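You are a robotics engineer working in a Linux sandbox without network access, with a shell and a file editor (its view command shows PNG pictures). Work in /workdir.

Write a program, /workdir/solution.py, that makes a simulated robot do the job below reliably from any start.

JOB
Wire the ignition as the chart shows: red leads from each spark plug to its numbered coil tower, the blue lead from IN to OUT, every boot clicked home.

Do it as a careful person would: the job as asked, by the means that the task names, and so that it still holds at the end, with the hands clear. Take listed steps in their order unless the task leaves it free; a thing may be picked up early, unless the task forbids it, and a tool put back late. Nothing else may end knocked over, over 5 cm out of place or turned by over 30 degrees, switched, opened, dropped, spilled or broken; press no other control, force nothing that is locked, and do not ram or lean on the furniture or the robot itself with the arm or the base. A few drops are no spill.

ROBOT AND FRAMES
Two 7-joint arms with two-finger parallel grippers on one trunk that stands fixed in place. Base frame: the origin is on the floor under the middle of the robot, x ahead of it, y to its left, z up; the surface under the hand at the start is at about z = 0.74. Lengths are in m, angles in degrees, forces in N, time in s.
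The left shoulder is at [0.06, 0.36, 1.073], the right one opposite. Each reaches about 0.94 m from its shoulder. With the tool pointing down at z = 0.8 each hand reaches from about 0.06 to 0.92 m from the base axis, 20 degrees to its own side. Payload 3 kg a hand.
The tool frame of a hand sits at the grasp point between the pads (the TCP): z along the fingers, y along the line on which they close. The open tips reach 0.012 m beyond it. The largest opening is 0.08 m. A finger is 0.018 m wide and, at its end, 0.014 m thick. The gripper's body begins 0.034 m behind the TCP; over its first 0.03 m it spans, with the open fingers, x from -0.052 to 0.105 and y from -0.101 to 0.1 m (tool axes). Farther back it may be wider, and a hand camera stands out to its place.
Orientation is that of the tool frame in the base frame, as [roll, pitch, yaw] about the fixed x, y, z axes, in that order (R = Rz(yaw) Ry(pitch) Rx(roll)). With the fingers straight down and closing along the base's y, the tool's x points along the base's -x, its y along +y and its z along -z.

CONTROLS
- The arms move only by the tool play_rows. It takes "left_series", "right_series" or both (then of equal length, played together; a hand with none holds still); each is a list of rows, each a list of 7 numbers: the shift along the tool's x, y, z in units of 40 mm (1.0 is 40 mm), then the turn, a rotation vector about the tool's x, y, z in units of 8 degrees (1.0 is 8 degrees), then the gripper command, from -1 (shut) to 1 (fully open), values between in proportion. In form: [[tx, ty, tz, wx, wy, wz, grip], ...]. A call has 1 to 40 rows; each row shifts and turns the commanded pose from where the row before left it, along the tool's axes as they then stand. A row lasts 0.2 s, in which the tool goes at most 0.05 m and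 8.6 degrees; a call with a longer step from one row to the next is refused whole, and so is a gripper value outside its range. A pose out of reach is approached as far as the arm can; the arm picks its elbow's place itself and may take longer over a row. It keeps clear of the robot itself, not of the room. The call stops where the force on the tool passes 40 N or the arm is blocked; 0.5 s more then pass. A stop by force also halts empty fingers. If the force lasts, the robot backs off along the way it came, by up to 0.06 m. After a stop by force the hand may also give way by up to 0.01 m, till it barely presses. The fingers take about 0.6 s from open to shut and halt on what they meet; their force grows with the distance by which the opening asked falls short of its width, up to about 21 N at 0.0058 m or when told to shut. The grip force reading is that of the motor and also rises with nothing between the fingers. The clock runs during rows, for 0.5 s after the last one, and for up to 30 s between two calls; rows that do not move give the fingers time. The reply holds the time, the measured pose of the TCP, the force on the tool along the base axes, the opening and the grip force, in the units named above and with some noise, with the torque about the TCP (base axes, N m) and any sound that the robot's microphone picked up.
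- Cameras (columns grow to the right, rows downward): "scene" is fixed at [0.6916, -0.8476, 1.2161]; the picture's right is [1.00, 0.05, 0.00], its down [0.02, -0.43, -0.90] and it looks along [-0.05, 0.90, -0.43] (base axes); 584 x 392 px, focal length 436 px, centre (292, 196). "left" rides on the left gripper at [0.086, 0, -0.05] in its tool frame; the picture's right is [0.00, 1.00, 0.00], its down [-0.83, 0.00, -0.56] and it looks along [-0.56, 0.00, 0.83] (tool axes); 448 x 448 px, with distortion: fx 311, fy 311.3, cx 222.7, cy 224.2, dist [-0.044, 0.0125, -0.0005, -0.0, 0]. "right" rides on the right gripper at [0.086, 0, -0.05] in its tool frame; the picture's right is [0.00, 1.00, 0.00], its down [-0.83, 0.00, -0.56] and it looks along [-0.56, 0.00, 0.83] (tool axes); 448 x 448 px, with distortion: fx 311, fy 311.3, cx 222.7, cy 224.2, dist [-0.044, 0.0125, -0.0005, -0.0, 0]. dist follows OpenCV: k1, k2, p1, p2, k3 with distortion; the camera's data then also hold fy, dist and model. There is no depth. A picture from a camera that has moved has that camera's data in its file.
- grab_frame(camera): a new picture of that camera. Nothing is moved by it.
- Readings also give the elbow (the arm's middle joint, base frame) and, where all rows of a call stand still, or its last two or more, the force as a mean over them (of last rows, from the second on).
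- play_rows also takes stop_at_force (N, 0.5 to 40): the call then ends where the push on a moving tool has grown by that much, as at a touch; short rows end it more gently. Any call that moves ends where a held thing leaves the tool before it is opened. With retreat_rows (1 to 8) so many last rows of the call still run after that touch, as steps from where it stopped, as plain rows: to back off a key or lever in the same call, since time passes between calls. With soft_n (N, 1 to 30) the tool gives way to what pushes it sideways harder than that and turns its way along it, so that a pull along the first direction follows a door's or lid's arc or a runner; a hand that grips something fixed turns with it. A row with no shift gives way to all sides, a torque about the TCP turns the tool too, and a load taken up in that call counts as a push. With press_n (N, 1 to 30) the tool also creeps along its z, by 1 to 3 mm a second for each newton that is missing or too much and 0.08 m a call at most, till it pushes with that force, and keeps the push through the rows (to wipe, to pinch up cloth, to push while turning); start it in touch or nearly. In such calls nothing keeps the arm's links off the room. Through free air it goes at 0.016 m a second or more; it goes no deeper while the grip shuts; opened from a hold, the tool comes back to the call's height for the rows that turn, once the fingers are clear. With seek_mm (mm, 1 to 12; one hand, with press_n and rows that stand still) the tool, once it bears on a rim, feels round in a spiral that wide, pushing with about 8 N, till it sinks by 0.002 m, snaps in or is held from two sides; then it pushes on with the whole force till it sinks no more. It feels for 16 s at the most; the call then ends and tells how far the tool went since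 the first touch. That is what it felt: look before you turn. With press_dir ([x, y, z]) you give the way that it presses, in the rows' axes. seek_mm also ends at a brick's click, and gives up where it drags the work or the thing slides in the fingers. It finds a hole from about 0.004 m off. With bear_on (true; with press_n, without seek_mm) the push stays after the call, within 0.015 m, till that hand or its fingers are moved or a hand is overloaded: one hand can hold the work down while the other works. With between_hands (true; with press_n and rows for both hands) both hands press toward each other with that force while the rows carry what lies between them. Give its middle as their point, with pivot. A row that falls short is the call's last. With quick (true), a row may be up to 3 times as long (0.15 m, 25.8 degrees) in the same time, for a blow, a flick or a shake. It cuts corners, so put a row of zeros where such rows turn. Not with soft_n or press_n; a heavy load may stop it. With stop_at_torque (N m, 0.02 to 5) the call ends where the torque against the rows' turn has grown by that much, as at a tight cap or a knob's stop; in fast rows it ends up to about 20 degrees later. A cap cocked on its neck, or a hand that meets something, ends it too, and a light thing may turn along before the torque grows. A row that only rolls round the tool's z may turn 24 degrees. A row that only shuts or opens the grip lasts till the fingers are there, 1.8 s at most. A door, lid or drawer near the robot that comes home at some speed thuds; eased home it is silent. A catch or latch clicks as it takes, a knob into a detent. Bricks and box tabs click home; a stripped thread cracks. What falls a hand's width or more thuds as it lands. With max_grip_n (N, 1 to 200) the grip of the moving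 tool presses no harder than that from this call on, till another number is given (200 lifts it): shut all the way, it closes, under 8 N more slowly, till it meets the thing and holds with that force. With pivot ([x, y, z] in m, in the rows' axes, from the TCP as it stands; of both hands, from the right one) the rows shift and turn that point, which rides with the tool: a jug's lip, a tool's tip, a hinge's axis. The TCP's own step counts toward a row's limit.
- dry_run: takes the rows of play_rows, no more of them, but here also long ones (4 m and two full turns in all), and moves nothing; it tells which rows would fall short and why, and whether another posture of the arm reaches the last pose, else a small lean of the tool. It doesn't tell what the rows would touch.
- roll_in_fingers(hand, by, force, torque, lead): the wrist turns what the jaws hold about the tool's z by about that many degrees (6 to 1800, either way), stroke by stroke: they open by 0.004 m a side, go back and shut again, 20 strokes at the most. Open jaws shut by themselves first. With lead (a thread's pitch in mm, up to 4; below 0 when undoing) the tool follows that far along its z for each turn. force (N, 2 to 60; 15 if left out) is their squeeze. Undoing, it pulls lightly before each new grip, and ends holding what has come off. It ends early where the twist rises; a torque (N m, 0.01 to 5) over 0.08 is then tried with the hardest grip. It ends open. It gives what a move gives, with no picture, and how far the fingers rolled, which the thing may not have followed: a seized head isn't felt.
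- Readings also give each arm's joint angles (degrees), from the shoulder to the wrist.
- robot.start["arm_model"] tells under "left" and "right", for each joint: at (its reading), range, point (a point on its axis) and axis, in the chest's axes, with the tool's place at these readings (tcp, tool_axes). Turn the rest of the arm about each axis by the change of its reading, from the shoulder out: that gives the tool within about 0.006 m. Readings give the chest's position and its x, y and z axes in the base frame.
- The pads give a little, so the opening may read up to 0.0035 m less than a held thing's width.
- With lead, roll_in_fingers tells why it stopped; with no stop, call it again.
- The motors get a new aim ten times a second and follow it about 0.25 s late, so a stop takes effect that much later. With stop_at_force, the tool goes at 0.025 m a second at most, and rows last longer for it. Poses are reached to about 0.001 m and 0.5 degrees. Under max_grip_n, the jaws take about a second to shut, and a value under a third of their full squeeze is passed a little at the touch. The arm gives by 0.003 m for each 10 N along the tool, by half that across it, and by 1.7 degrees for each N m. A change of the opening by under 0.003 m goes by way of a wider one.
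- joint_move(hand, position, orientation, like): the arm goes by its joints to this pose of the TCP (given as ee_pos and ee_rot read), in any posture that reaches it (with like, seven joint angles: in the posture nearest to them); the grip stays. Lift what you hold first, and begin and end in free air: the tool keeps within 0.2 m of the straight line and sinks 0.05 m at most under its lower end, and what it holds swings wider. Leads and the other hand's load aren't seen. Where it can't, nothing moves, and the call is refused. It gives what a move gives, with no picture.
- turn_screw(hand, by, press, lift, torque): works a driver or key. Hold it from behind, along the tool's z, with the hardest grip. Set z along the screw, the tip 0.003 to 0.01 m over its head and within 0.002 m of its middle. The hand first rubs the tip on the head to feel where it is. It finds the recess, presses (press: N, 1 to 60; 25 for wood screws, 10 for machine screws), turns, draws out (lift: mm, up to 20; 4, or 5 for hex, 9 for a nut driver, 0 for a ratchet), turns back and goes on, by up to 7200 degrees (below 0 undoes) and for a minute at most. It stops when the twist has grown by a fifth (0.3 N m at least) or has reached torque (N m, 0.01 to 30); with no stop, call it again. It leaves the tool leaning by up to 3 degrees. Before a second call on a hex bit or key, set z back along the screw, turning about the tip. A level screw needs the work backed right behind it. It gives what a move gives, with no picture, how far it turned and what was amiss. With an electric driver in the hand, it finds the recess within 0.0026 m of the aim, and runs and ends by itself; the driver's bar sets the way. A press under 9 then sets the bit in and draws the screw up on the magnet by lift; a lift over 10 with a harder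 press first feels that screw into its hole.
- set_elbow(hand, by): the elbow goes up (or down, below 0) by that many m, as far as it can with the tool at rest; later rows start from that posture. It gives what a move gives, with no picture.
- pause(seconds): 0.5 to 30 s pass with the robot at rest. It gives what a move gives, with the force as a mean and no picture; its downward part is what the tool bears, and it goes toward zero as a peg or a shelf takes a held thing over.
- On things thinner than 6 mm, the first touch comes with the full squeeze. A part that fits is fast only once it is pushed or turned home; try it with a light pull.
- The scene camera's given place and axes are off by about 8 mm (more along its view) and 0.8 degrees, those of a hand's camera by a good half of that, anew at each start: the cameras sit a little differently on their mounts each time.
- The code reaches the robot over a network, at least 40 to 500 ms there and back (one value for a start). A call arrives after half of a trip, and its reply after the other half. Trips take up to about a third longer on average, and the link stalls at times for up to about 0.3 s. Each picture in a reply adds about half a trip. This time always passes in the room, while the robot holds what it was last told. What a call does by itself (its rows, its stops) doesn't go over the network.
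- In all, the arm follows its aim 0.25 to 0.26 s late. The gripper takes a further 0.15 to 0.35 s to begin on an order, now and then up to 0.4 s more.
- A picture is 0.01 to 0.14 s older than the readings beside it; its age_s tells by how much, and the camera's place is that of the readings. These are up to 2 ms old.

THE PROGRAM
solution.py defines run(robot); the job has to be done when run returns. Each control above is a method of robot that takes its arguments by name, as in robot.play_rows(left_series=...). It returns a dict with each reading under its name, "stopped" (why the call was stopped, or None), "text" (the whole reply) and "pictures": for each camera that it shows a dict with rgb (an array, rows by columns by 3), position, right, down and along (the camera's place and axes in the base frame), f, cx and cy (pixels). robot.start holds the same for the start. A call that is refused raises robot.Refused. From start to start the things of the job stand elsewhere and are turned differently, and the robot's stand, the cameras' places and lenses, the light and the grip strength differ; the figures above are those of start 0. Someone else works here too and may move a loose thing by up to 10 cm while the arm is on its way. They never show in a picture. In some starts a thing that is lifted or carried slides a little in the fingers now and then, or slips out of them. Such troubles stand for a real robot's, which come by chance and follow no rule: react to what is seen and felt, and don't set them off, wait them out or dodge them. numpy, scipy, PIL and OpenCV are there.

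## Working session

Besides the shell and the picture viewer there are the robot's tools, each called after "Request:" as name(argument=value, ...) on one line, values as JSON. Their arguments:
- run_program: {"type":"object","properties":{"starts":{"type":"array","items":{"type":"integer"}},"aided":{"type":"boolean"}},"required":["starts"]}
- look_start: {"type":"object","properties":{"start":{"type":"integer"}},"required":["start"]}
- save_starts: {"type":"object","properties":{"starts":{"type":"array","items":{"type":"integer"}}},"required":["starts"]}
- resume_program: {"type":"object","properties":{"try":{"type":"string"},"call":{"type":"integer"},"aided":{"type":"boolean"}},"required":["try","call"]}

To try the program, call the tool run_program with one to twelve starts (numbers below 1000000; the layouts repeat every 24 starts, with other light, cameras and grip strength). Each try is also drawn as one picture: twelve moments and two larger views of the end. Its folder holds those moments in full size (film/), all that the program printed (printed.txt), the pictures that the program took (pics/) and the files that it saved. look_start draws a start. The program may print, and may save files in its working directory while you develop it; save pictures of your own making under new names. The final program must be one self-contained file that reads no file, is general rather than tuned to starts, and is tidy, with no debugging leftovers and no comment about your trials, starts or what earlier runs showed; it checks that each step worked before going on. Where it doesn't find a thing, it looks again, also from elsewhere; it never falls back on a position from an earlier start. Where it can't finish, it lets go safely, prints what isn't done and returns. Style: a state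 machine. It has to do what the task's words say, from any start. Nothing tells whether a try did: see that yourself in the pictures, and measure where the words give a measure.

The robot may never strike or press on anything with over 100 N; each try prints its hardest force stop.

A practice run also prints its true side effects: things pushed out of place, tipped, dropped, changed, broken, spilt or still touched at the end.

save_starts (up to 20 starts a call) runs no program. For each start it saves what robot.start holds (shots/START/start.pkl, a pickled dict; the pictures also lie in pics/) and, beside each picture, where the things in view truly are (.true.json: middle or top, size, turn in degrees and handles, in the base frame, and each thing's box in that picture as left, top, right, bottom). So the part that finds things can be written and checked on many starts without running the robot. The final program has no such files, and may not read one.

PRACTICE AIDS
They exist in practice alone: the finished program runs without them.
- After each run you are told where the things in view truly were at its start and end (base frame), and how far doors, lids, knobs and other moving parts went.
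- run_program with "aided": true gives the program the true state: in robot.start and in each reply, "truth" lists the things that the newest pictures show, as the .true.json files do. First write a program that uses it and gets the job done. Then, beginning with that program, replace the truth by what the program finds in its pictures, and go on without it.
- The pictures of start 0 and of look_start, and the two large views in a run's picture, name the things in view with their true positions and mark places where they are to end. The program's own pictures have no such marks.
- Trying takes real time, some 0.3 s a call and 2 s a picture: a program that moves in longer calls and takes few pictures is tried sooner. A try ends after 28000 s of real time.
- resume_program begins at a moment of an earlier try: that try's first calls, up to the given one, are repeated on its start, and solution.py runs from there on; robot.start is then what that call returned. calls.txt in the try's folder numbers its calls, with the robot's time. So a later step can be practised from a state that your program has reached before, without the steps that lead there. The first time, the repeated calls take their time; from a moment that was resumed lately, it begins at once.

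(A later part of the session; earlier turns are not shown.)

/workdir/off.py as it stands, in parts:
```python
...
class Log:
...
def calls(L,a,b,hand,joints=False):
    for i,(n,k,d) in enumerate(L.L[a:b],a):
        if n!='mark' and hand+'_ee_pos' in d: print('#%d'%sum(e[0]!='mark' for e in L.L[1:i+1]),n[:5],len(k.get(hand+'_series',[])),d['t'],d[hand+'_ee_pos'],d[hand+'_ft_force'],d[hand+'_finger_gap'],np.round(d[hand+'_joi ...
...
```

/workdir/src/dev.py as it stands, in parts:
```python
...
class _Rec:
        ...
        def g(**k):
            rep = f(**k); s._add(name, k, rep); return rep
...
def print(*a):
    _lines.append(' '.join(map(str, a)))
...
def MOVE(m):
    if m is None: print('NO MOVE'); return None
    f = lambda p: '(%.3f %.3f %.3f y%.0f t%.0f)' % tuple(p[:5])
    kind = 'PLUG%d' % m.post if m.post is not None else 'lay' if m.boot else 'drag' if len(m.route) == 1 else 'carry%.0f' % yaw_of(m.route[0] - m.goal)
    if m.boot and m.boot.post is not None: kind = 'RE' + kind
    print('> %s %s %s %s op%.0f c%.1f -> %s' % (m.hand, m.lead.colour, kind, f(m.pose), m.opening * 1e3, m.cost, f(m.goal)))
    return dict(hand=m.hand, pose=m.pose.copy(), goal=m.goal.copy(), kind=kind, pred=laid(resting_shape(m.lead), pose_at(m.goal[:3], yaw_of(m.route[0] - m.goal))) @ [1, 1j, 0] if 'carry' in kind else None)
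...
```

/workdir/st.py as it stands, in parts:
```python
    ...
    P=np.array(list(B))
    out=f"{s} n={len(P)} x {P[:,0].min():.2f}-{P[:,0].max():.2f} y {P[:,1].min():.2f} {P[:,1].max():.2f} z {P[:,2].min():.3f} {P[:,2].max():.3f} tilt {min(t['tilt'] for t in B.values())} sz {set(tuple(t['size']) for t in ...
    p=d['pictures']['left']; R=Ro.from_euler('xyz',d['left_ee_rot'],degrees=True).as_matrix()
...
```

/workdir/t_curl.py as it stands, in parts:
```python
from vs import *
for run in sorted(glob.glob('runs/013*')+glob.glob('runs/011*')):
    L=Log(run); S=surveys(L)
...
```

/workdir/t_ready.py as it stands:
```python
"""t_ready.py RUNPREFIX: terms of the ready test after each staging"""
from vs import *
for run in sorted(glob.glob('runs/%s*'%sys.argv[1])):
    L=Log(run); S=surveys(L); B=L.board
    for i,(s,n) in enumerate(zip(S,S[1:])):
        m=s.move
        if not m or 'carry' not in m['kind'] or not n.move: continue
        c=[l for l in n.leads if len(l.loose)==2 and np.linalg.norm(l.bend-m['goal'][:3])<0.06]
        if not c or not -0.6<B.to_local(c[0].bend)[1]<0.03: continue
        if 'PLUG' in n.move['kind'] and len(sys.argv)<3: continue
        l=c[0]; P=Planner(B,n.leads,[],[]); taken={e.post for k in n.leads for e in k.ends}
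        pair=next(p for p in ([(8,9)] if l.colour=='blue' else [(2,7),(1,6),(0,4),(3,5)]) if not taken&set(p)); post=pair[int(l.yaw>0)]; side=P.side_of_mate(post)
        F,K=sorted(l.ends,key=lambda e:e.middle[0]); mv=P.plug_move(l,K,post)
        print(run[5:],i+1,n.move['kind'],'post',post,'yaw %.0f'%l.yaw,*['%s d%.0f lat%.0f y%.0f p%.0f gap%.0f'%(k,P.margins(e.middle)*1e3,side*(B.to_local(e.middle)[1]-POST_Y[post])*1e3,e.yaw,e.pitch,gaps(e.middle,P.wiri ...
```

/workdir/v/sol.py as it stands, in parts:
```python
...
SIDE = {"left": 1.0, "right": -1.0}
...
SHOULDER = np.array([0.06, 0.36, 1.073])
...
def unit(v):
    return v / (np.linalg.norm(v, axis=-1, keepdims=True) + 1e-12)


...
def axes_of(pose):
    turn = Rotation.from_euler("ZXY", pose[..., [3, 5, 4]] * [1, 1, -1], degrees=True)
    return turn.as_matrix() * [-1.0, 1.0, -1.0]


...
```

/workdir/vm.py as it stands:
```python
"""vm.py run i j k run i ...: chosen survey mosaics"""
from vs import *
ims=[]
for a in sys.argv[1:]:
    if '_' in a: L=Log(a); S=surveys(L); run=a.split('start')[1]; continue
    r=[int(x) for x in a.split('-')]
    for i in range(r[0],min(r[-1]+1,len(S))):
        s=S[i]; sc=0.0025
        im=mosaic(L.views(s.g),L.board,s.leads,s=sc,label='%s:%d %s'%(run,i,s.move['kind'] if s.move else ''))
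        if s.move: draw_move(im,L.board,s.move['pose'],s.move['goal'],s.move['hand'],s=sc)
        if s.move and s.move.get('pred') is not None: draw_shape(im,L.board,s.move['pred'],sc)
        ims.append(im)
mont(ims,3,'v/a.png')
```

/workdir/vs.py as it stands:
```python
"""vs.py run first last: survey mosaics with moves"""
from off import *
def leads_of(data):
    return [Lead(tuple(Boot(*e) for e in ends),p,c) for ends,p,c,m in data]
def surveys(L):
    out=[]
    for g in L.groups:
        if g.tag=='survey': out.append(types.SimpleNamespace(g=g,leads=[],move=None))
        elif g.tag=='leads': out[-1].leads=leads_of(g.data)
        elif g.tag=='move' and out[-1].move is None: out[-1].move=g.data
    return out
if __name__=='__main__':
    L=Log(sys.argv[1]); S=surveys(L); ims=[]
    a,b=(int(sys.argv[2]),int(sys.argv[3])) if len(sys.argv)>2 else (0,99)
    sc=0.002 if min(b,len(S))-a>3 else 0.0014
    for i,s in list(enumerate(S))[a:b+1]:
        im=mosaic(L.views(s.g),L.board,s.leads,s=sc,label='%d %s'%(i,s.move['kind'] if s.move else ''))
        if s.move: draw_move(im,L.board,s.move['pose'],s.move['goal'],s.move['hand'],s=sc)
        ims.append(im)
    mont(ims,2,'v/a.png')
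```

Request:
run_program(starts=[4,6,8,10,11,17,18,21], aided=true)

```text
start 4: the program ran to its end; ended at 1761 s after 746 calls; force stops 0; side effects: none; picture: runs/024_start4/film.png
truly, at the start (base frame, m): red lead middle [0.645, 0.239, 0.744]; black lead boot middle [0.6, 0.327, 0.749], turned 35.0 degrees; black lead boot middle [0.659, 0.368, 0.749], turned 35.0 degrees; red lead middle [0.598, -0.035, 0.744]; black lead boot middle [0.612, 0.089, 0.749], turned -23.0 degrees; black lead boot middle [0.678, 0.061, 0.749], turned -23.0 degrees; red lead middle [0.655, -0.304, 0.745]; black lead boot middle [0.603, -0.404, 0.749], turned 155.0 degrees; black lead boot middle [0.668, -0.435, 0.749], turned 155.0 degrees; red lead middle [0.693, 0.306, 0.748]; black lead boot middle [0.611, 0.21, 0.749], turned 159.0 degrees; black lead boot middle [0.679, 0.184, 0.749], turned 159.0 degrees; blue lead middle [0.711, -0.347, 0.744]; blue lead boot middle [0.7, -0.247, 0.749], turned -14.0 degrees; blue lead boot middle [0.77, -0.265, 0.749], turned -14.0 degrees
truly, at the end (base frame, m): red lead middle [0.691, 0.146, 0.778]; black lead boot middle [0.788, 0.256, 0.795], turned -90.0 degrees; black lead boot middle [0.788, 0.006, 0.795], turned -90.0 degrees; red lead middle [0.691, 0.003, 0.775]; black lead boot middle [0.788, 0.136, 0.795], turned -90.0 degrees; black lead boot middle [0.788, -0.129, 0.795], turned -90.0 degrees; red lead middle [0.674, -0.003, 0.783]; black lead boot middle [0.788, -0.039, 0.795], turned -90.0 degrees; black lead boot middle [0.788, 0.076, 0.795], turned -90.0 degrees; red lead middle [0.694, 0.057, 0.777]; black lead boot middle [0.788, -0.084, 0.795], turned -90.0 degrees; black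 lead boot middle [0.788, 0.196, 0.795], turned -90.0 degrees; blue lead middle [0.696, -0.215, 0.78]; blue lead boot middle [0.788, -0.174, 0.795], turned -90.0 degrees; blue lead boot middle [0.788, -0.259, 0.795], turned -90.0 degrees
END filled [0, 1, 2, 3, 4, 5, 6, 7, 8, 9] clicked [0, 1, 2, 3, 4, 5, 6, 7, 8, 9] moves 23 real 1994 cpu 287

start 6: the program ran to its end; ended at 1429 s after 619 calls; force stops 0; side effects: none; picture: runs/024_start6/film.png
truly, at the start (base frame, m): red lead middle [0.641, 0.204, 0.744]; black lead boot middle [0.591, 0.313, 0.749], turned 13.0 degrees; black lead boot middle [0.661, 0.33, 0.749], turned 13.0 degrees; red lead middle [0.663, -0.088, 0.744]; black lead boot middle [0.572, -0.001, 0.749], turned 29.0 degrees; black lead boot middle [0.635, 0.034, 0.749], turned 29.0 degrees; red lead middle [0.671, -0.368, 0.744]; black lead boot middle [0.649, -0.491, 0.749], turned -173.0 degrees; black lead boot middle [0.721, -0.483, 0.749], turned -174.0 degrees; red lead middle [0.733, 0.273, 0.744]; black lead boot middle [0.689, 0.157, 0.749], turned 176.0 degrees; black lead boot middle [0.761, 0.152, 0.749], turned 176.0 degrees; blue lead middle [0.728, -0.411, 0.744]; blue lead boot middle [0.691, -0.337, 0.749], turned 9.0 degrees; blue lead boot middle [0.762, -0.325, 0.749], turned 9.0 degrees
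truly, at the end (base frame, m): red lead middle [0.694, 0.007, 0.777]; black lead boot middle [0.788, 0.146, 0.795], turned -90.0 degrees; black lead boot middle [0.788, -0.134, 0.795], turned -90.0 degrees; red lead middle [0.691, -0.047, 0.774]; black lead boot middle [0.788, 0.086, 0.795], turned -90.0 degrees; black lead boot middle [0.788, -0.179, 0.795], turned -90.0 degrees; red lead middle [0.671, -0.029, 0.78]; black lead boot middle [0.788, -0.089, 0.795], turned -90.0 degrees; black lead boot middle [0.788, 0.026, 0.795], turned -90.0 degrees; red lead middle [0.686, 0.081, 0.777]; black lead boot middle [0.788, -0.044, 0.795], turned -90.0 degrees; black lead boot middle [0.788, 0.206, 0.795], turned -90.0 degrees; blue lead middle [0.709, -0.254, 0.785]; blue lead boot middle [0.788, -0.224, 0.795], turned -90.0 degrees; blue lead boot middle [0.788, -0.309, 0.795], turned -90.0 degrees
END filled [0, 1, 2, 3, 4, 5, 6, 7, 8, 9] clicked [0, 1, 2, 3, 4, 5, 6, 7, 8, 9] moves 19 real 1648 cpu 244

start 8: the program ran to its end; ended at 1518 s after 610 calls; force stops 0; side effects: none; picture: runs/024_start8/film.png
truly, at the start (base frame, m): red lead middle [0.642, 0.257, 0.744]; black lead boot middle [0.586, 0.363, 0.749], turned 17.0 degrees; black lead boot middle [0.655, 0.385, 0.749], turned 17.0 degrees; red lead middle [0.677, -0.109, 0.751]; black lead boot middle [0.661, -0.034, 0.749], turned 34.0 degrees; black lead boot middle [0.721, 0.006, 0.749], turned 33.0 degrees; red lead middle [0.662, -0.206, 0.744]; black lead boot middle [0.576, -0.296, 0.749], turned 153.0 degrees; black lead boot middle [0.64, -0.329, 0.749], turned 153.0 degrees; red lead middle [0.717, 0.298, 0.744]; black lead boot middle [0.689, 0.177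, 0.749], turned -176.0 degrees; black lead boot middle [0.761, 0.181, 0.749], turned -176.0 degrees; blue lead middle [0.694, -0.274, 0.744]; blue lead boot middle [0.679, -0.175, 0.749], turned -12.0 degrees; blue lead boot middle [0.749, -0.189, 0.749], turned -12.0 degrees
truly, at the end (base frame, m): red lead middle [0.695, 0.058, 0.774]; black lead boot middle [0.788, 0.196, 0.795], turned -90.0 degrees; black lead boot middle [0.788, -0.084, 0.795], turned -90.0 degrees; red lead middle [0.701, 0.018, 0.777]; black lead boot middle [0.788, 0.136, 0.795], turned -90.0 degrees; black lead boot middle [0.788, -0.129, 0.795], turned -90.0 degrees; red lead middle [0.671, 0.021, 0.782]; black lead boot middle [0.788, -0.039, 0.795], turned -90.0 degrees; black lead boot middle [0.788, 0.076, 0.795], turned -90.0 degrees; red lead middle [0.686, 0.13, 0.78]; black lead boot middle [0.788, 0.006, 0.795], turned -90.0 degrees; black lead boot middle [0.788, 0.256, 0.795], turned -90.0 degrees; blue lead middle [0.696, -0.215, 0.78]; blue lead boot middle [0.788, -0.174, 0.795], turned -90.0 degrees; blue lead boot middle [0.788, -0.259, 0.795], turned -90.0 degrees
END filled [0, 1, 2, 3, 4, 5, 6, 7, 8, 9] clicked [0, 1, 2, 3, 4, 5, 6, 7, 8, 9] moves 19 real 1694 cpu 244

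start 10: the program ran to its end; ended at 1153 s after 535 calls; force stops 0; side effects: none; picture: runs/024_start10/film.png
truly, at the start (base frame, m): red lead middle [0.608, 0.187, 0.744]; black lead boot middle [0.568, 0.304, 0.749], turned 0.0 degrees; black lead boot middle [0.64, 0.303, 0.749], turned 0.0 degrees; red lead middle [0.671, -0.028, 0.744]; black lead boot middle [0.57, 0.046, 0.749], turned 37.0 degrees; black lead boot middle [0.627, 0.089, 0.749], turned 37.0 degrees; red lead middle [0.66, -0.229, 0.744]; black lead boot middle [0.652, -0.331, 0.749], turned 169.0 degrees; black lead boot middle [0.722, -0.344, 0.749], turned 169.0 degrees; red lead middle [0.66, 0.339, 0.744]; black lead boot middle [0.613, 0.224, 0.749], turned 174.0 degrees; black lead boot middle [0.684, 0.217, 0.749], turned 174.0 degrees; blue lead middle [0.682, -0.264, 0.751]; blue lead boot middle [0.678, -0.161, 0.749], turned -24.0 degrees; blue lead boot middle [0.744, -0.191, 0.749], turned -24.0 degrees
truly, at the end (base frame, m): red lead middle [0.673, 0.017, 0.779]; black lead boot middle [0.788, 0.076, 0.795], turned -90.0 degrees; black lead boot middle [0.788, -0.039, 0.795], turned -90.0 degrees; red lead middle [0.692, 0.004, 0.772]; black lead boot middle [0.788, 0.136, 0.795], turned -90.0 degrees; black lead boot middle [0.788, -0.129, 0.795], turned -90.0 degrees; red lead middle [0.69, 0.119, 0.78]; black lead boot middle [0.788, 0.006, 0.795], turned -90.0 degrees; black lead boot middle [0.788, 0.256, 0.795], turned -90.0 degrees; red lead middle [0.694, 0.057, 0.777]; black lead boot middle [0.788, -0.084, 0.795], turned -90.0 degrees; black lead boot middle [0.788, 0.196, 0.795], turned -90.0 degrees; blue lead middle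 [0.696, -0.225, 0.785]; blue lead boot middle [0.788, -0.174, 0.795], turned -90.0 degrees; blue lead boot middle [0.788, -0.259, 0.795], turned -90.0 degrees
END filled [0, 1, 2, 3, 4, 5, 6, 7, 8, 9] clicked [0, 1, 2, 3, 4, 5, 6, 7, 8, 9] moves 16 real 1403 cpu 213

start 11: the program ran to its end; ended at 1262 s after 520 calls; force stops 0; side effects: none; picture: runs/024_start11/film.png
truly, at the start (base frame, m): red lead middle [0.654, 0.151, 0.744]; black lead boot middle [0.573, 0.247, 0.749], turned 23.0 degrees; black lead boot middle [0.639, 0.275, 0.749], turned 23.0 degrees; red lead middle [0.592, -0.092, 0.744]; black lead boot middle [0.561, 0.028, 0.749], turned -2.0 degrees; black lead boot middle [0.633, 0.025, 0.749], turned -2.0 degrees; red lead middle [0.649, -0.33, 0.744]; black lead boot middle [0.603, -0.446, 0.749], turned 175.0 degrees; black lead boot middle [0.675, -0.452, 0.749], turned 175.0 degrees; red lead middle [0.743, 0.192, 0.744]; black lead boot middle [0.726, 0.071, 0.749], turned -171.0 degrees; black lead boot middle [0.786, 0.076, 0.749], turned -176.0 degrees; blue lead middle [0.751, -0.355, 0.744]; blue lead boot middle [0.705, -0.266, 0.749], turned 6.0 degrees; blue lead boot middle [0.777, -0.258, 0.749], turned 6.0 degrees
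truly, at the end (base frame, m): red lead middle [0.687, 0.08, 0.777]; black lead boot middle [0.788, 0.206, 0.795], turned -90.0 degrees; black lead boot middle [0.788, -0.044, 0.795], turned -90.0 degrees; red lead middle [0.691, -0.047, 0.774]; black lead boot middle [0.788, 0.086, 0.795], turned -90.0 degrees; black lead boot middle [0.788, -0.179, 0.795], turned -90.0 degrees; red lead middle [0.671, -0.03, 0.778]; black lead boot middle [0.788, -0.089, 0.795], turned -90.0 degrees; black lead boot middle [0.788, 0.026, 0.795], turned -90.0 degrees; red lead middle [0.694, 0.005, 0.776]; black lead boot middle [0.788, -0.134, 0.795], turned -90.0 degrees; black lead boot middle [0.788, 0.146, 0.795], turned -90.0 degrees; blue lead middle [0.696, -0.265, 0.78]; blue lead boot middle [0.788, -0.224, 0.795], turned -90.0 degrees; blue lead boot middle [0.788, -0.309, 0.795], turned -90.0 degrees
END filled [0, 1, 2, 3, 4, 5, 6, 7, 8, 9] clicked [0, 1, 2, 3, 4, 5, 6, 7, 8, 9] moves 16 real 1497 cpu 211

start 17: the program ran to its end; ended at 1274 s after 601 calls; force stops 0; side effects: none; picture: runs/024_start17/film.png
truly, at the start (base frame, m): red lead middle [0.675, 0.182, 0.744]; black lead boot middle [0.587, 0.271, 0.749], turned 28.0 degrees; black lead boot middle [0.651, 0.304, 0.749], turned 28.0 degrees; red lead middle [0.685, -0.097, 0.744]; black lead boot middle [0.658, -0.002, 0.749], turned 24.0 degrees; black lead boot middle [0.724, 0.027, 0.749], turned 23.0 degrees; red lead middle [0.586, -0.194, 0.744]; black lead boot middle [0.551, -0.313, 0.749], turned -179.0 degrees; black lead boot middle [0.623, -0.313, 0.749], turned -179.0 degrees; red lead middle [0.657, 0.331, 0.744]; black lead boot middle [0.684, 0.209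, 0.749], turned -150.0 degrees; black lead boot middle [0.747, 0.245, 0.749], turned -150.0 degrees; blue lead middle [0.753, -0.247, 0.744]; blue lead boot middle [0.714, -0.154, 0.749], turned 1.0 degrees; blue lead boot middle [0.786, -0.152, 0.749], turned 2.0 degrees
truly, at the end (base frame, m): red lead middle [0.686, 0.13, 0.78]; black lead boot middle [0.788, 0.256, 0.795], turned -90.0 degrees; black lead boot middle [0.788, 0.006, 0.795], turned -90.0 degrees; red lead middle [0.685, 0.059, 0.784]; black lead boot middle [0.788, 0.076, 0.795], turned -90.0 degrees; black lead boot middle [0.788, -0.039, 0.795], turned -90.0 degrees; red lead middle [0.691, 0.005, 0.774]; black lead boot middle [0.788, -0.129, 0.795], turned -90.0 degrees; black lead boot middle [0.788, 0.136, 0.795], turned -90.0 degrees; red lead middle [0.693, 0.057, 0.779]; black lead boot middle [0.788, -0.084, 0.795], turned -90.0 degrees; black lead boot middle [0.788, 0.196, 0.795], turned -90.0 degrees; blue lead middle [0.696, -0.215, 0.78]; blue lead boot middle [0.788, -0.174, 0.795], turned -90.0 degrees; blue lead boot middle [0.788, -0.259, 0.795], turned -90.0 degrees
END filled [0, 1, 2, 3, 4, 5, 6, 7, 8, 9] clicked [0, 1, 2, 3, 4, 5, 6, 7, 8, 9] moves 19 real 1605 cpu 259

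start 18: the program ran to its end; ended at 1550 s after 755 calls; force stops 0; side effects: none; picture: runs/024_start18/film.png
truly, at the start (base frame, m): red lead middle [0.597, 0.237, 0.744]; black lead boot middle [0.557, 0.355, 0.749], turned 2.0 degrees; black lead boot middle [0.629, 0.358, 0.749], turned 2.0 degrees; red lead middle [0.712, -0.052, 0.744]; black lead boot middle [0.646, 0.054, 0.749], turned 15.0 degrees; black lead boot middle [0.716, 0.072, 0.749], turned 15.0 degrees; red lead middle [0.63, -0.214, 0.744]; black lead boot middle [0.59, -0.328, 0.749], turned 173.0 degrees; black lead boot middle [0.662, -0.337, 0.749], turned 173.0 degrees; red lead middle [0.685, 0.311, 0.744]; black lead boot middle [0.685, 0.182, 0.749], turned -155.0 degrees; black lead boot middle [0.75, 0.212, 0.749], turned -155.0 degrees; blue lead middle [0.696, -0.31, 0.745]; blue lead boot middle [0.683, -0.203, 0.749], turned -31.0 degrees; blue lead boot middle [0.744, -0.241, 0.749], turned -31.0 degrees
truly, at the end (base frame, m): red lead middle [0.695, 0.055, 0.775]; black lead boot middle [0.788, 0.196, 0.795], turned -90.0 degrees; black lead boot middle [0.788, -0.084, 0.795], turned -90.0 degrees; red lead middle [0.693, 0.002, 0.77]; black lead boot middle [0.788, 0.136, 0.795], turned -90.0 degrees; black lead boot middle [0.788, -0.129, 0.795], turned -90.0 degrees; red lead middle [0.672, 0.012, 0.778]; black lead boot middle [0.788, -0.039, 0.795], turned -90.0 degrees; black lead boot middle [0.788, 0.076, 0.795], turned -90.0 degrees; red lead middle [0.688, 0.135, 0.775]; black lead boot middle [0.788, 0.006, 0.795], turned -90.0 degrees; black lead boot middle [0.788, 0.256, 0.795], turned -90.0 degrees; blue lead middle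 [0.704, -0.243, 0.78]; blue lead boot middle [0.788, -0.174, 0.795], turned -90.0 degrees; blue lead boot middle [0.788, -0.259, 0.795], turned -90.0 degrees
END filled [0, 1, 2, 3, 4, 5, 6, 7, 8, 9] clicked [0, 1, 2, 3, 4, 5, 6, 7, 8, 9] moves 25 real 1813 cpu 304

start 21: the program ran to its end; ended at 1369 s after 632 calls; force stops 0; side effects: none; picture: runs/024_start21/film.png
truly, at the start (base frame, m): red lead middle [0.578, 0.208, 0.744]; black lead boot middle [0.571, 0.332, 0.749], turned -13.0 degrees; black lead boot middle [0.641, 0.316, 0.749], turned -13.0 degrees; red lead middle [0.661, -0.06, 0.745]; black lead boot middle [0.638, 0.027, 0.749], turned 29.0 degrees; black lead boot middle [0.701, 0.061, 0.749], turned 28.0 degrees; red lead middle [0.606, -0.215, 0.744]; black lead boot middle [0.588, -0.339, 0.749], turned -171.0 degrees; black lead boot middle [0.659, -0.328, 0.749], turned -172.0 degrees; red lead middle [0.719, 0.253, 0.744]; black lead boot middle [0.713, 0.128, 0.749], turned -166.0 degrees; black lead boot middle [0.783, 0.146, 0.749], turned -166.0 degrees; blue lead middle [0.737, -0.22, 0.744]; blue lead boot middle [0.675, -0.141, 0.749], turned 17.0 degrees; blue lead boot middle [0.744, -0.12, 0.749], turned 17.0 degrees
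truly, at the end (base frame, m): red lead middle [0.697, 0.015, 0.774]; black lead boot middle [0.788, 0.136, 0.795], turned -90.0 degrees; black lead boot middle [0.788, -0.129, 0.795], turned -90.0 degrees; red lead middle [0.686, 0.131, 0.777]; black lead boot middle [0.788, 0.256, 0.795], turned -90.0 degrees; red lead middle [0.694, 0.057, 0.777]; black lead boot middle [0.788, 0.196, 0.795], turned -90.0 degrees; blue lead middle [0.696, -0.215, 0.78]; blue lead boot middle [0.788, -0.174, 0.795], turned -90.0 degrees
END filled [0, 1, 2, 3, 4, 5, 6, 7, 8, 9] clicked [0, 1, 2, 3, 4, 5, 6, 7, 8, 9] moves 20 real 1673 cpu 260
```

```bash
cd /workdir; rm -rf /tmp/src_024; cp -r src /tmp/src_024; cat > seq.sh <<'E'
#!/bin/bash
# seq.sh PREFIX: one line of moves per run, with troubles
for r in runs/$1*; do echo -n "${r#runs/}: "; grep -E "^S[0-9]|^>|again|back|NO MOVE|REFUSED|thud|pop|tug|behind|Trace|Error" $r/say.txt | awk '/^S[0-9]/{s=substr($1,2); next} /^>/{printf "%s:%s%s ", s, ($3=="blue"?"b":""), $4; next} {sub(/^.*lead: /,""); sub(/; .*/,""); printf "<%s> ", $0}' | sed 's/carry/c/g; s/PLUG/P/g'; echo; done
E
chmod +x seq.sh; ./seq.sh 024
```

```text
024_start10: 0:c-45 1:c-85 2:P2 3:P7 4:c-85 5:P1 6:P6 7:c80 8:P4 9:P0 10:c-90 11:P3 12:P5 13:bc-80 14:bP8 15:bP9 
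024_start11: 0:c45 1:P7 2:P2 3:c-80 4:c90 5:P6 6:P1 7:c90 8:P4 9:P0 10:c-85 11:P3 12:P5 13:bc-80 14:bP8 15:bP9 
024_start17: 0:c-0 1:c45 2:c-80 3:P2 4:P7 5:c-80 6:c-85 7:P1 8:P6 9:c85 10:P4 11:P0 12:c-75 13:P3 14:P5 <it slipped out> 15:P5 16:bc-80 17:bP8 18:bP9 
024_start18: 0:c-75 1:c80 2:P7 3:P2 <it slipped out> 4:P2 5:c90 6:P6 7:P1 8:c85 9:c85 10:c95 11:c80 12:P4 <something is in the fingers' way> 13:P4 <something is in the fingers' way> 14:P4 <something is in the fingers' way> 15:c90 16:P4 17:P0 18:bc105 19:c-85 20:P3 21:P5 22:bc-75 23:bP8 24:bP9 
024_start21: 0:c45 1:c-90 2:P2 3:P7 4:c-75 5:c-90 6:P1 7:P6 8:c-85 9:c85 10:P4 11:P0 12:c90 13:c-85 14:bc105 15:P3 16:P5 17:bc-80 18:bP8 19:bP9 
024_start4: 0:P7 1:P2 2:c-15 3:c-85 4:c-80 5:c85 6:P6 7:P1 8:c80 9:c85 10:c85 11:c95 12:c80 13:c-90 14:c-80 15:P0 16:P4 17:c-90 18:P3 19:P5 20:bc-80 21:bP8 22:bP9 
024_start6: 0:c80 1:P7 2:P2 3:c-80 4:c90 5:P6 6:P1 7:c85 8:P4 9:P0 10:c-85 11:c-95 12:c-90 13:P3 14:P5 15:bc-80 16:bc-90 17:bP8 18:bP9 
024_start8: 0:drag 1:c-95 2:P2 3:P7 4:c-75 5:P1 6:P6 7:c-80 8:c80 9:P4 10:P0 11:c-85 12:bc105 13:c-85 14:P3 15:P5 16:bc-80 17:bP8 18:bP9 
```

View /workdir/runs/024_start21/film.png

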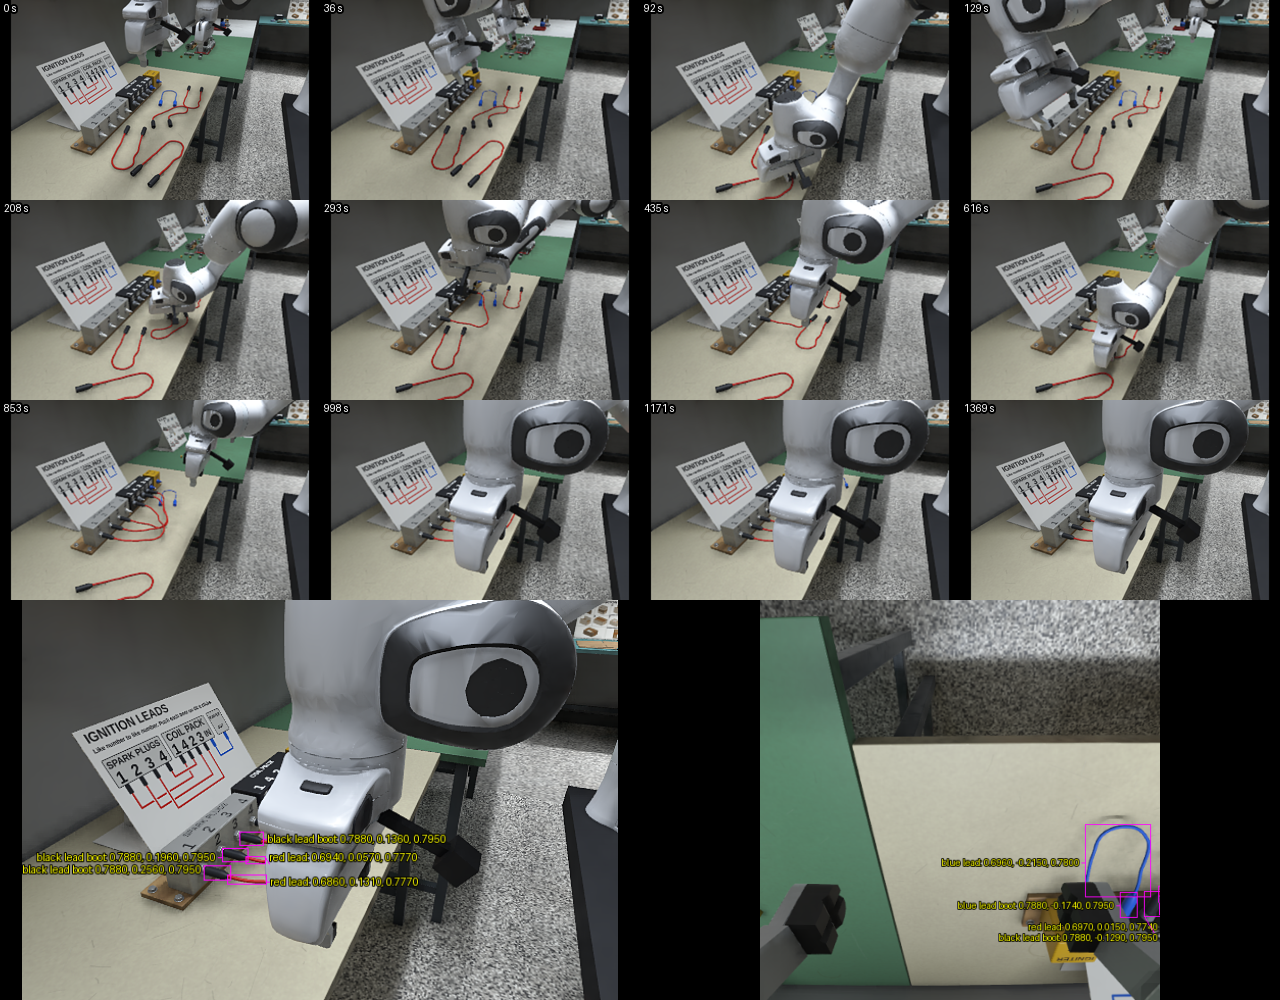

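```bash
cd /workdir && sed -i 's/P.margins(/B.margins(/' t_ready.py && python t_ready.py 024 && python vm.py 024_start4 8-15 024_start18 9-15 024_start6 11 12 16 024_start8 8 12 13
```

```text
024_start10 1 carry-85 post 2 yaw -35 F d135 lat595 y-36 p0 gap833 K d191 lat539 y-35 p0 gap854 None 6
024_start11 4 carry90 post 1 yaw -77 F d82 lat216 y-72 p0 gap37 K d107 lat198 y-96 p0 gap11 None 0
024_start17 6 carry-85 post 1 yaw -83 F d67 lat199 y-80 p0 gap54 K d138 lat191 y-81 p-10 gap18 None 0
024_start18 1 carry80 post 2 yaw -71 F d107 lat606 y-74 p0 gap787 K d133 lat597 y-78 p0 gap834 None 12
024_start18 9 carry85 post 4 yaw 85 F d59 lat221 y89 p0 gap134 K d123 lat232 y94 p0 gap93 None 10
024_start18 10 carry95 post 4 yaw 86 F d62 lat251 y89 p0 gap153 K d129 lat263 y93 p0 gap112 None 12
024_start18 11 carry80 post 4 yaw 97 F d55 lat232 y101 p0 gap145 K d115 lat250 y103 p0 gap111 None 7
024_start21 5 carry-90 post 1 yaw -80 F d81 lat171 y-76 p0 gap45 K d113 lat158 y-92 p0 gap11 None 0
024_start21 9 carry85 post 0 yaw -93 F d66 lat214 y-89 p0 gap54 K d111 lat211 y-99 p0 gap9 None 0
024_start21 13 carry-85 post 5 yaw 98 F d49 lat182 y90 p0 gap56 K d90 lat182 y108 p0 gap16 None 0
024_start21 14 carry105 post 3 yaw -89 F d40 lat227 y-85 p0 gap160 K d120 lat228 y-89 p0 gap89 None 0
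024_start4 4 carry-80 post 1 yaw -103 F d32 lat185 y-103 p0 gap80 K d95 lat183 y-107 p0 gap18 None 0
024_start4 5 carry85 post 1 yaw -83 F d74 lat221 y-76 p0 gap48 K d107 lat203 y-90 p0 gap13 None 0
024_start4 9 carry85 post 4 yaw 79 F d82 lat228 y104 p0 gap119 K d145 lat258 y104 p0 gap98 None 7
024_start4 10 carry85 post 4 yaw 85 F d76 lat225 y112 p0 gap122 K d151 lat262 y108 p0 gap97 None 6
024_start4 11 carry95 post 4 yaw 90 F d47 lat225 y125 p0 gap145 K d143 lat264 y113 p0 gap103 None 6
024_start4 12 carry80 post 4 yaw 89 F d66 lat228 y124 p0 gap132 K d150 lat258 y119 p0 gap95 None 6
024_start4 13 carry-90 post 4 yaw 84 F d42 lat218 y122 p0 gap145 K d139 lat236 y111 p0 gap84 None 6
024_start4 14 carry-80 post 0 yaw -97 F d53 lat229 y-64 p0 gap62 K d108 lat199 y-74 p0 gap11 None 0
024_start6 4 carry90 post 1 yaw -85 F d66 lat219 y-72 p0 gap55 K d106 lat204 y-89 p0 gap12 None 0
024_start6 11 carry-95 post 3 yaw -83 F d57 lat216 y-82 p0 gap121 K d142 lat209 y-78 p0 gap51 None 0
024_start6 12 carry-90 post 3 yaw -91 F d61 lat209 y-89 p0 gap114 K d140 lat215 y-84 p-7 gap56 None 0
024_start6 16 carry-90 post 8 yaw -74 F d92 lat91 y-52 p0 gap180 K d135 lat84 y-70 p0 gap153 1.4 12
024_start8 8 carry80 post 0 yaw -85 F d71 lat221 y-82 p0 gap47 K d110 lat204 y-98 p0 gap7 None 0
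024_start8 12 carry105 post 3 yaw -64 F d98 lat233 y-61 p0 gap114 K d174 lat206 y-60 p0 gap33 None 0
```

View /workdir/v/a.png

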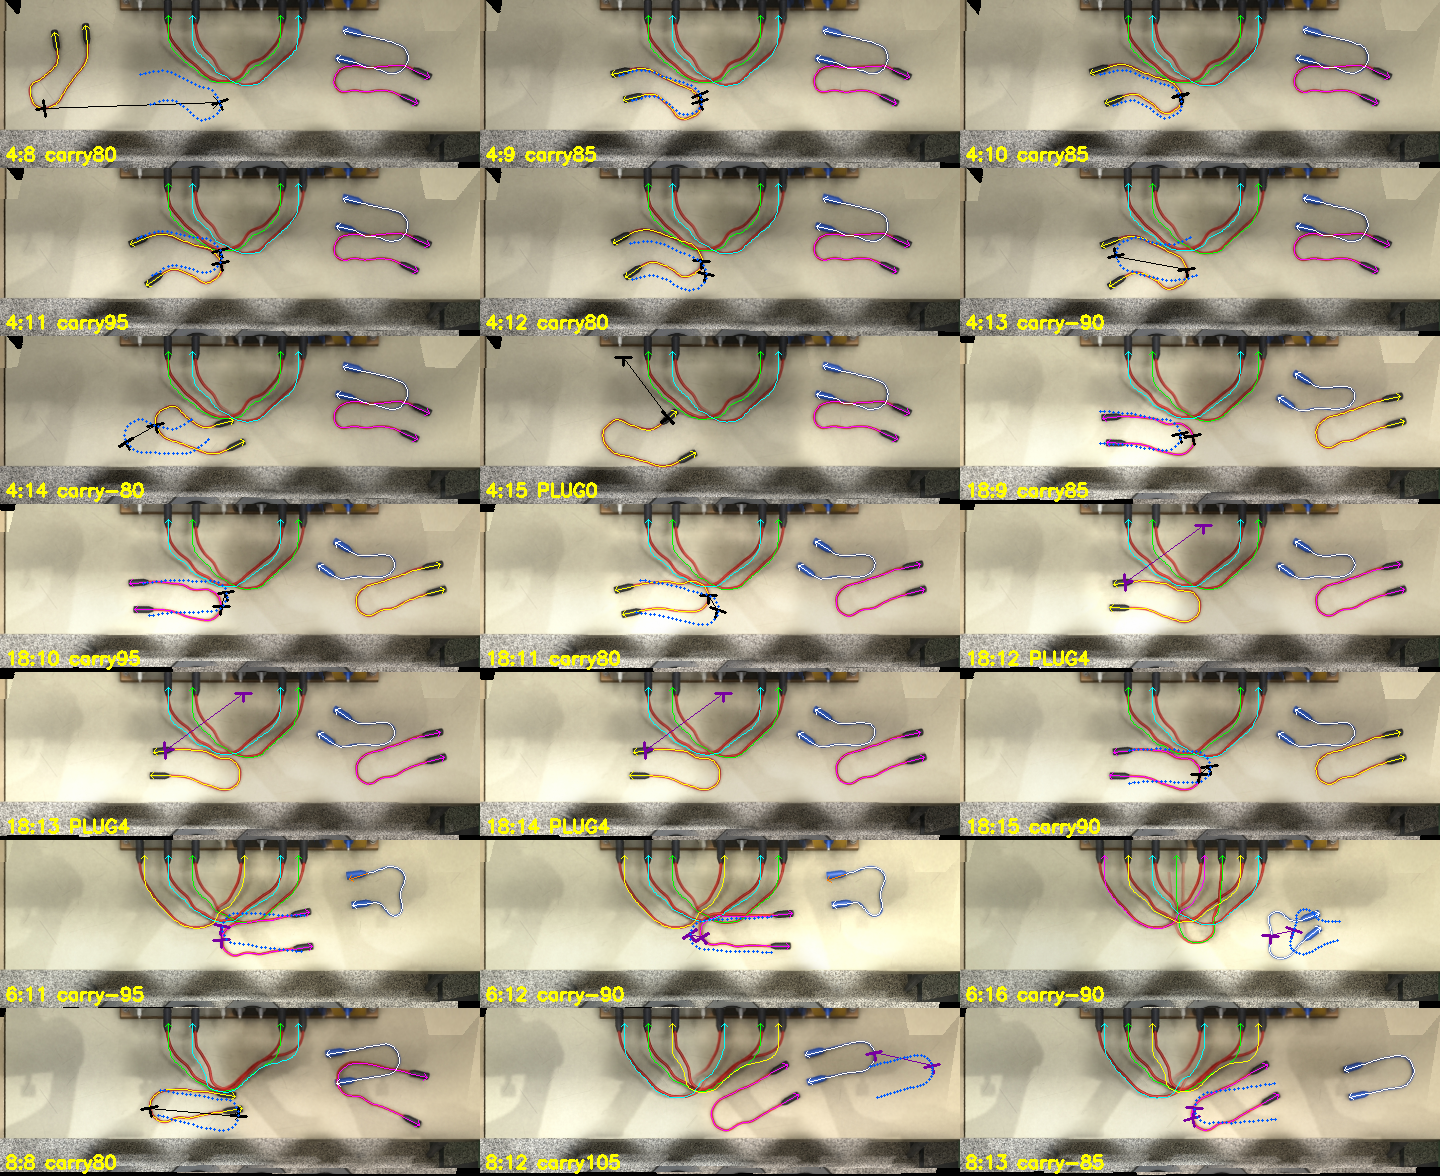

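```bash
cd /workdir && grep -A3 "PLUG4" runs/024_start18/say.txt | head -16; python - <<'E'
from vs import *
def stretch(hand,poses):
    down = axes_of(poses)[..., 2]
    outward = poses[..., :3] - 0.207 * down - SHOULDER * [1, SIDE[hand], 1]
    radial = unit(outward - down * (outward * down).sum(-1, keepdims=True))
    return np.linalg.norm(outward - 0.088 * radial, axis=-1)
L=Log('024_start18'); S=surveys(L); calls(L,S[12].g.i+16,S[13].g.i,'right',True)
out=[]
for run in sorted(glob.glob('runs/024*')+glob.glob('runs/013*')):
    L=Log(run); S=surveys(L)
    for i,(s,n) in enumerate(zip(S,S[1:])):
        m=s.move
        if not m: continue
        ex=[e for nm,k,d in L.L[s.g.i+14:n.g.i] if nm!='mark' for e in d['extra'] if 'out of reach' in e]
        st=stretch(m['hand'],m['pose'])
        if st>0.685 or ex: out.append((round(st,3),run[5:],i,m['kind'],[e[e.index('('):][:90] for e in ex[:1]]))
for o in sorted(out): print(*o)
print([Log(r).L[0][2]['chest position'] for r in sorted(glob.glob('runs/024*'))])
E
```

```text
> right red PLUG4 (0.654 0.203 0.756 y96 t23) op36 c3.7 -> (0.796 0.006 0.795 y-0 t23)
  hover [0.2 1.6 0. ] 0 True 0.86
  down [ 1.5  0.3  8.4 -0.1  0.  -1.2] [-1.  -0.3  2.1]
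right hand, red lead: something is in the fingers' way; looking again
--
> right red PLUG4 (0.654 0.203 0.756 y96 t23) op36 c4.6 -> (0.796 0.006 0.795 y-0 t23)
  hover [0.1 1.8 0. ] 1 True 0.86
  down [ 1.7  0.8  6.2 -0.4  0.1 -2.1] [-2.  -0.7  3. ]
right hand, red lead: something is in the fingers' way; looking again
--
> right red PLUG4 (0.654 0.203 0.756 y96 t23) op36 c5.6 -> (0.796 0.006 0.795 y-0 t23)
  hover [0.3 1.  0. ] 0 True 0.86
  down [ 1.9  0.2  9.   0.2  0.  -0.8] [ 0.5 -0.7  3.1]
right hand, red lead: something is in the fingers' way; looking again
--
> right red PLUG4 (0.654 0.186 0.759 y95 t13) op36 c2.8 -> (0.796 0.006 0.795 y-0 t23)
#390 joint 0 803.1 [0.6519, -0.0546, 1.0332] [-0.2, 0.4, -1.2] 0.0797 [12. 40. 19. 66. -1. 95. 29.]   
#391 joint 0 806.0 [0.6549, 0.2034, 0.9101] [0.5, -0.9, -0.1] 0.0797 [ 28.  57.  20.  61.   3.  51. -60.]   
#392 play_ 8 808.1 [0.6545, 0.2033, 0.8154] [0.6, -1.1, 0.5] 0.0354 [ 29.  66.  20.  59.   3.  44. -62.]   
#394 play_ 16 811.9 [0.656, 0.2035, 0.7642] [-1.0, -0.3, 2.1] 0.0354 [ 30.  73.  19.  55.   2.  41. -64.] stopped in row 15 (right hand): the force on the tool changed by as mu  
#395 play_ 5 813.4 [0.6557, 0.2028, 0.7975] [0.4, -0.1, 0.3] 0.0354 [ 29.  69.  20.  57.   2.  44. -63.]   
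#396 play_ 5 815.0 [0.6576, 0.2033, 0.9079] [0.3, 0.0, 0.3] 0.0354 [ 28.  58.  21.  60.   2.  51. -60.]   
0.69 024_start8 9 PLUG4 []
0.694 024_start21 10 PLUG4 []
0.697 024_start17 10 PLUG4 []
0.701 024_start18 12 PLUG4 []
0.701 024_start18 13 PLUG4 []
0.701 024_start18 14 PLUG4 []
0.701 024_start4 18 PLUG3 []
0.703 024_start18 16 PLUG4 []
[[-0.0001, 0.0001, 1.073], [0.0002, 0.0001, 1.0731], [0.0002, -0.0, 1.073], [0.0001, 0.0, 1.073], [-0.0, 0.0001, 1.0731], [-0.0001, -0.0, 1.0728], [-0.0, -0.0, 1.0732], [-0.0001, 0.0, 1.0729]]
```

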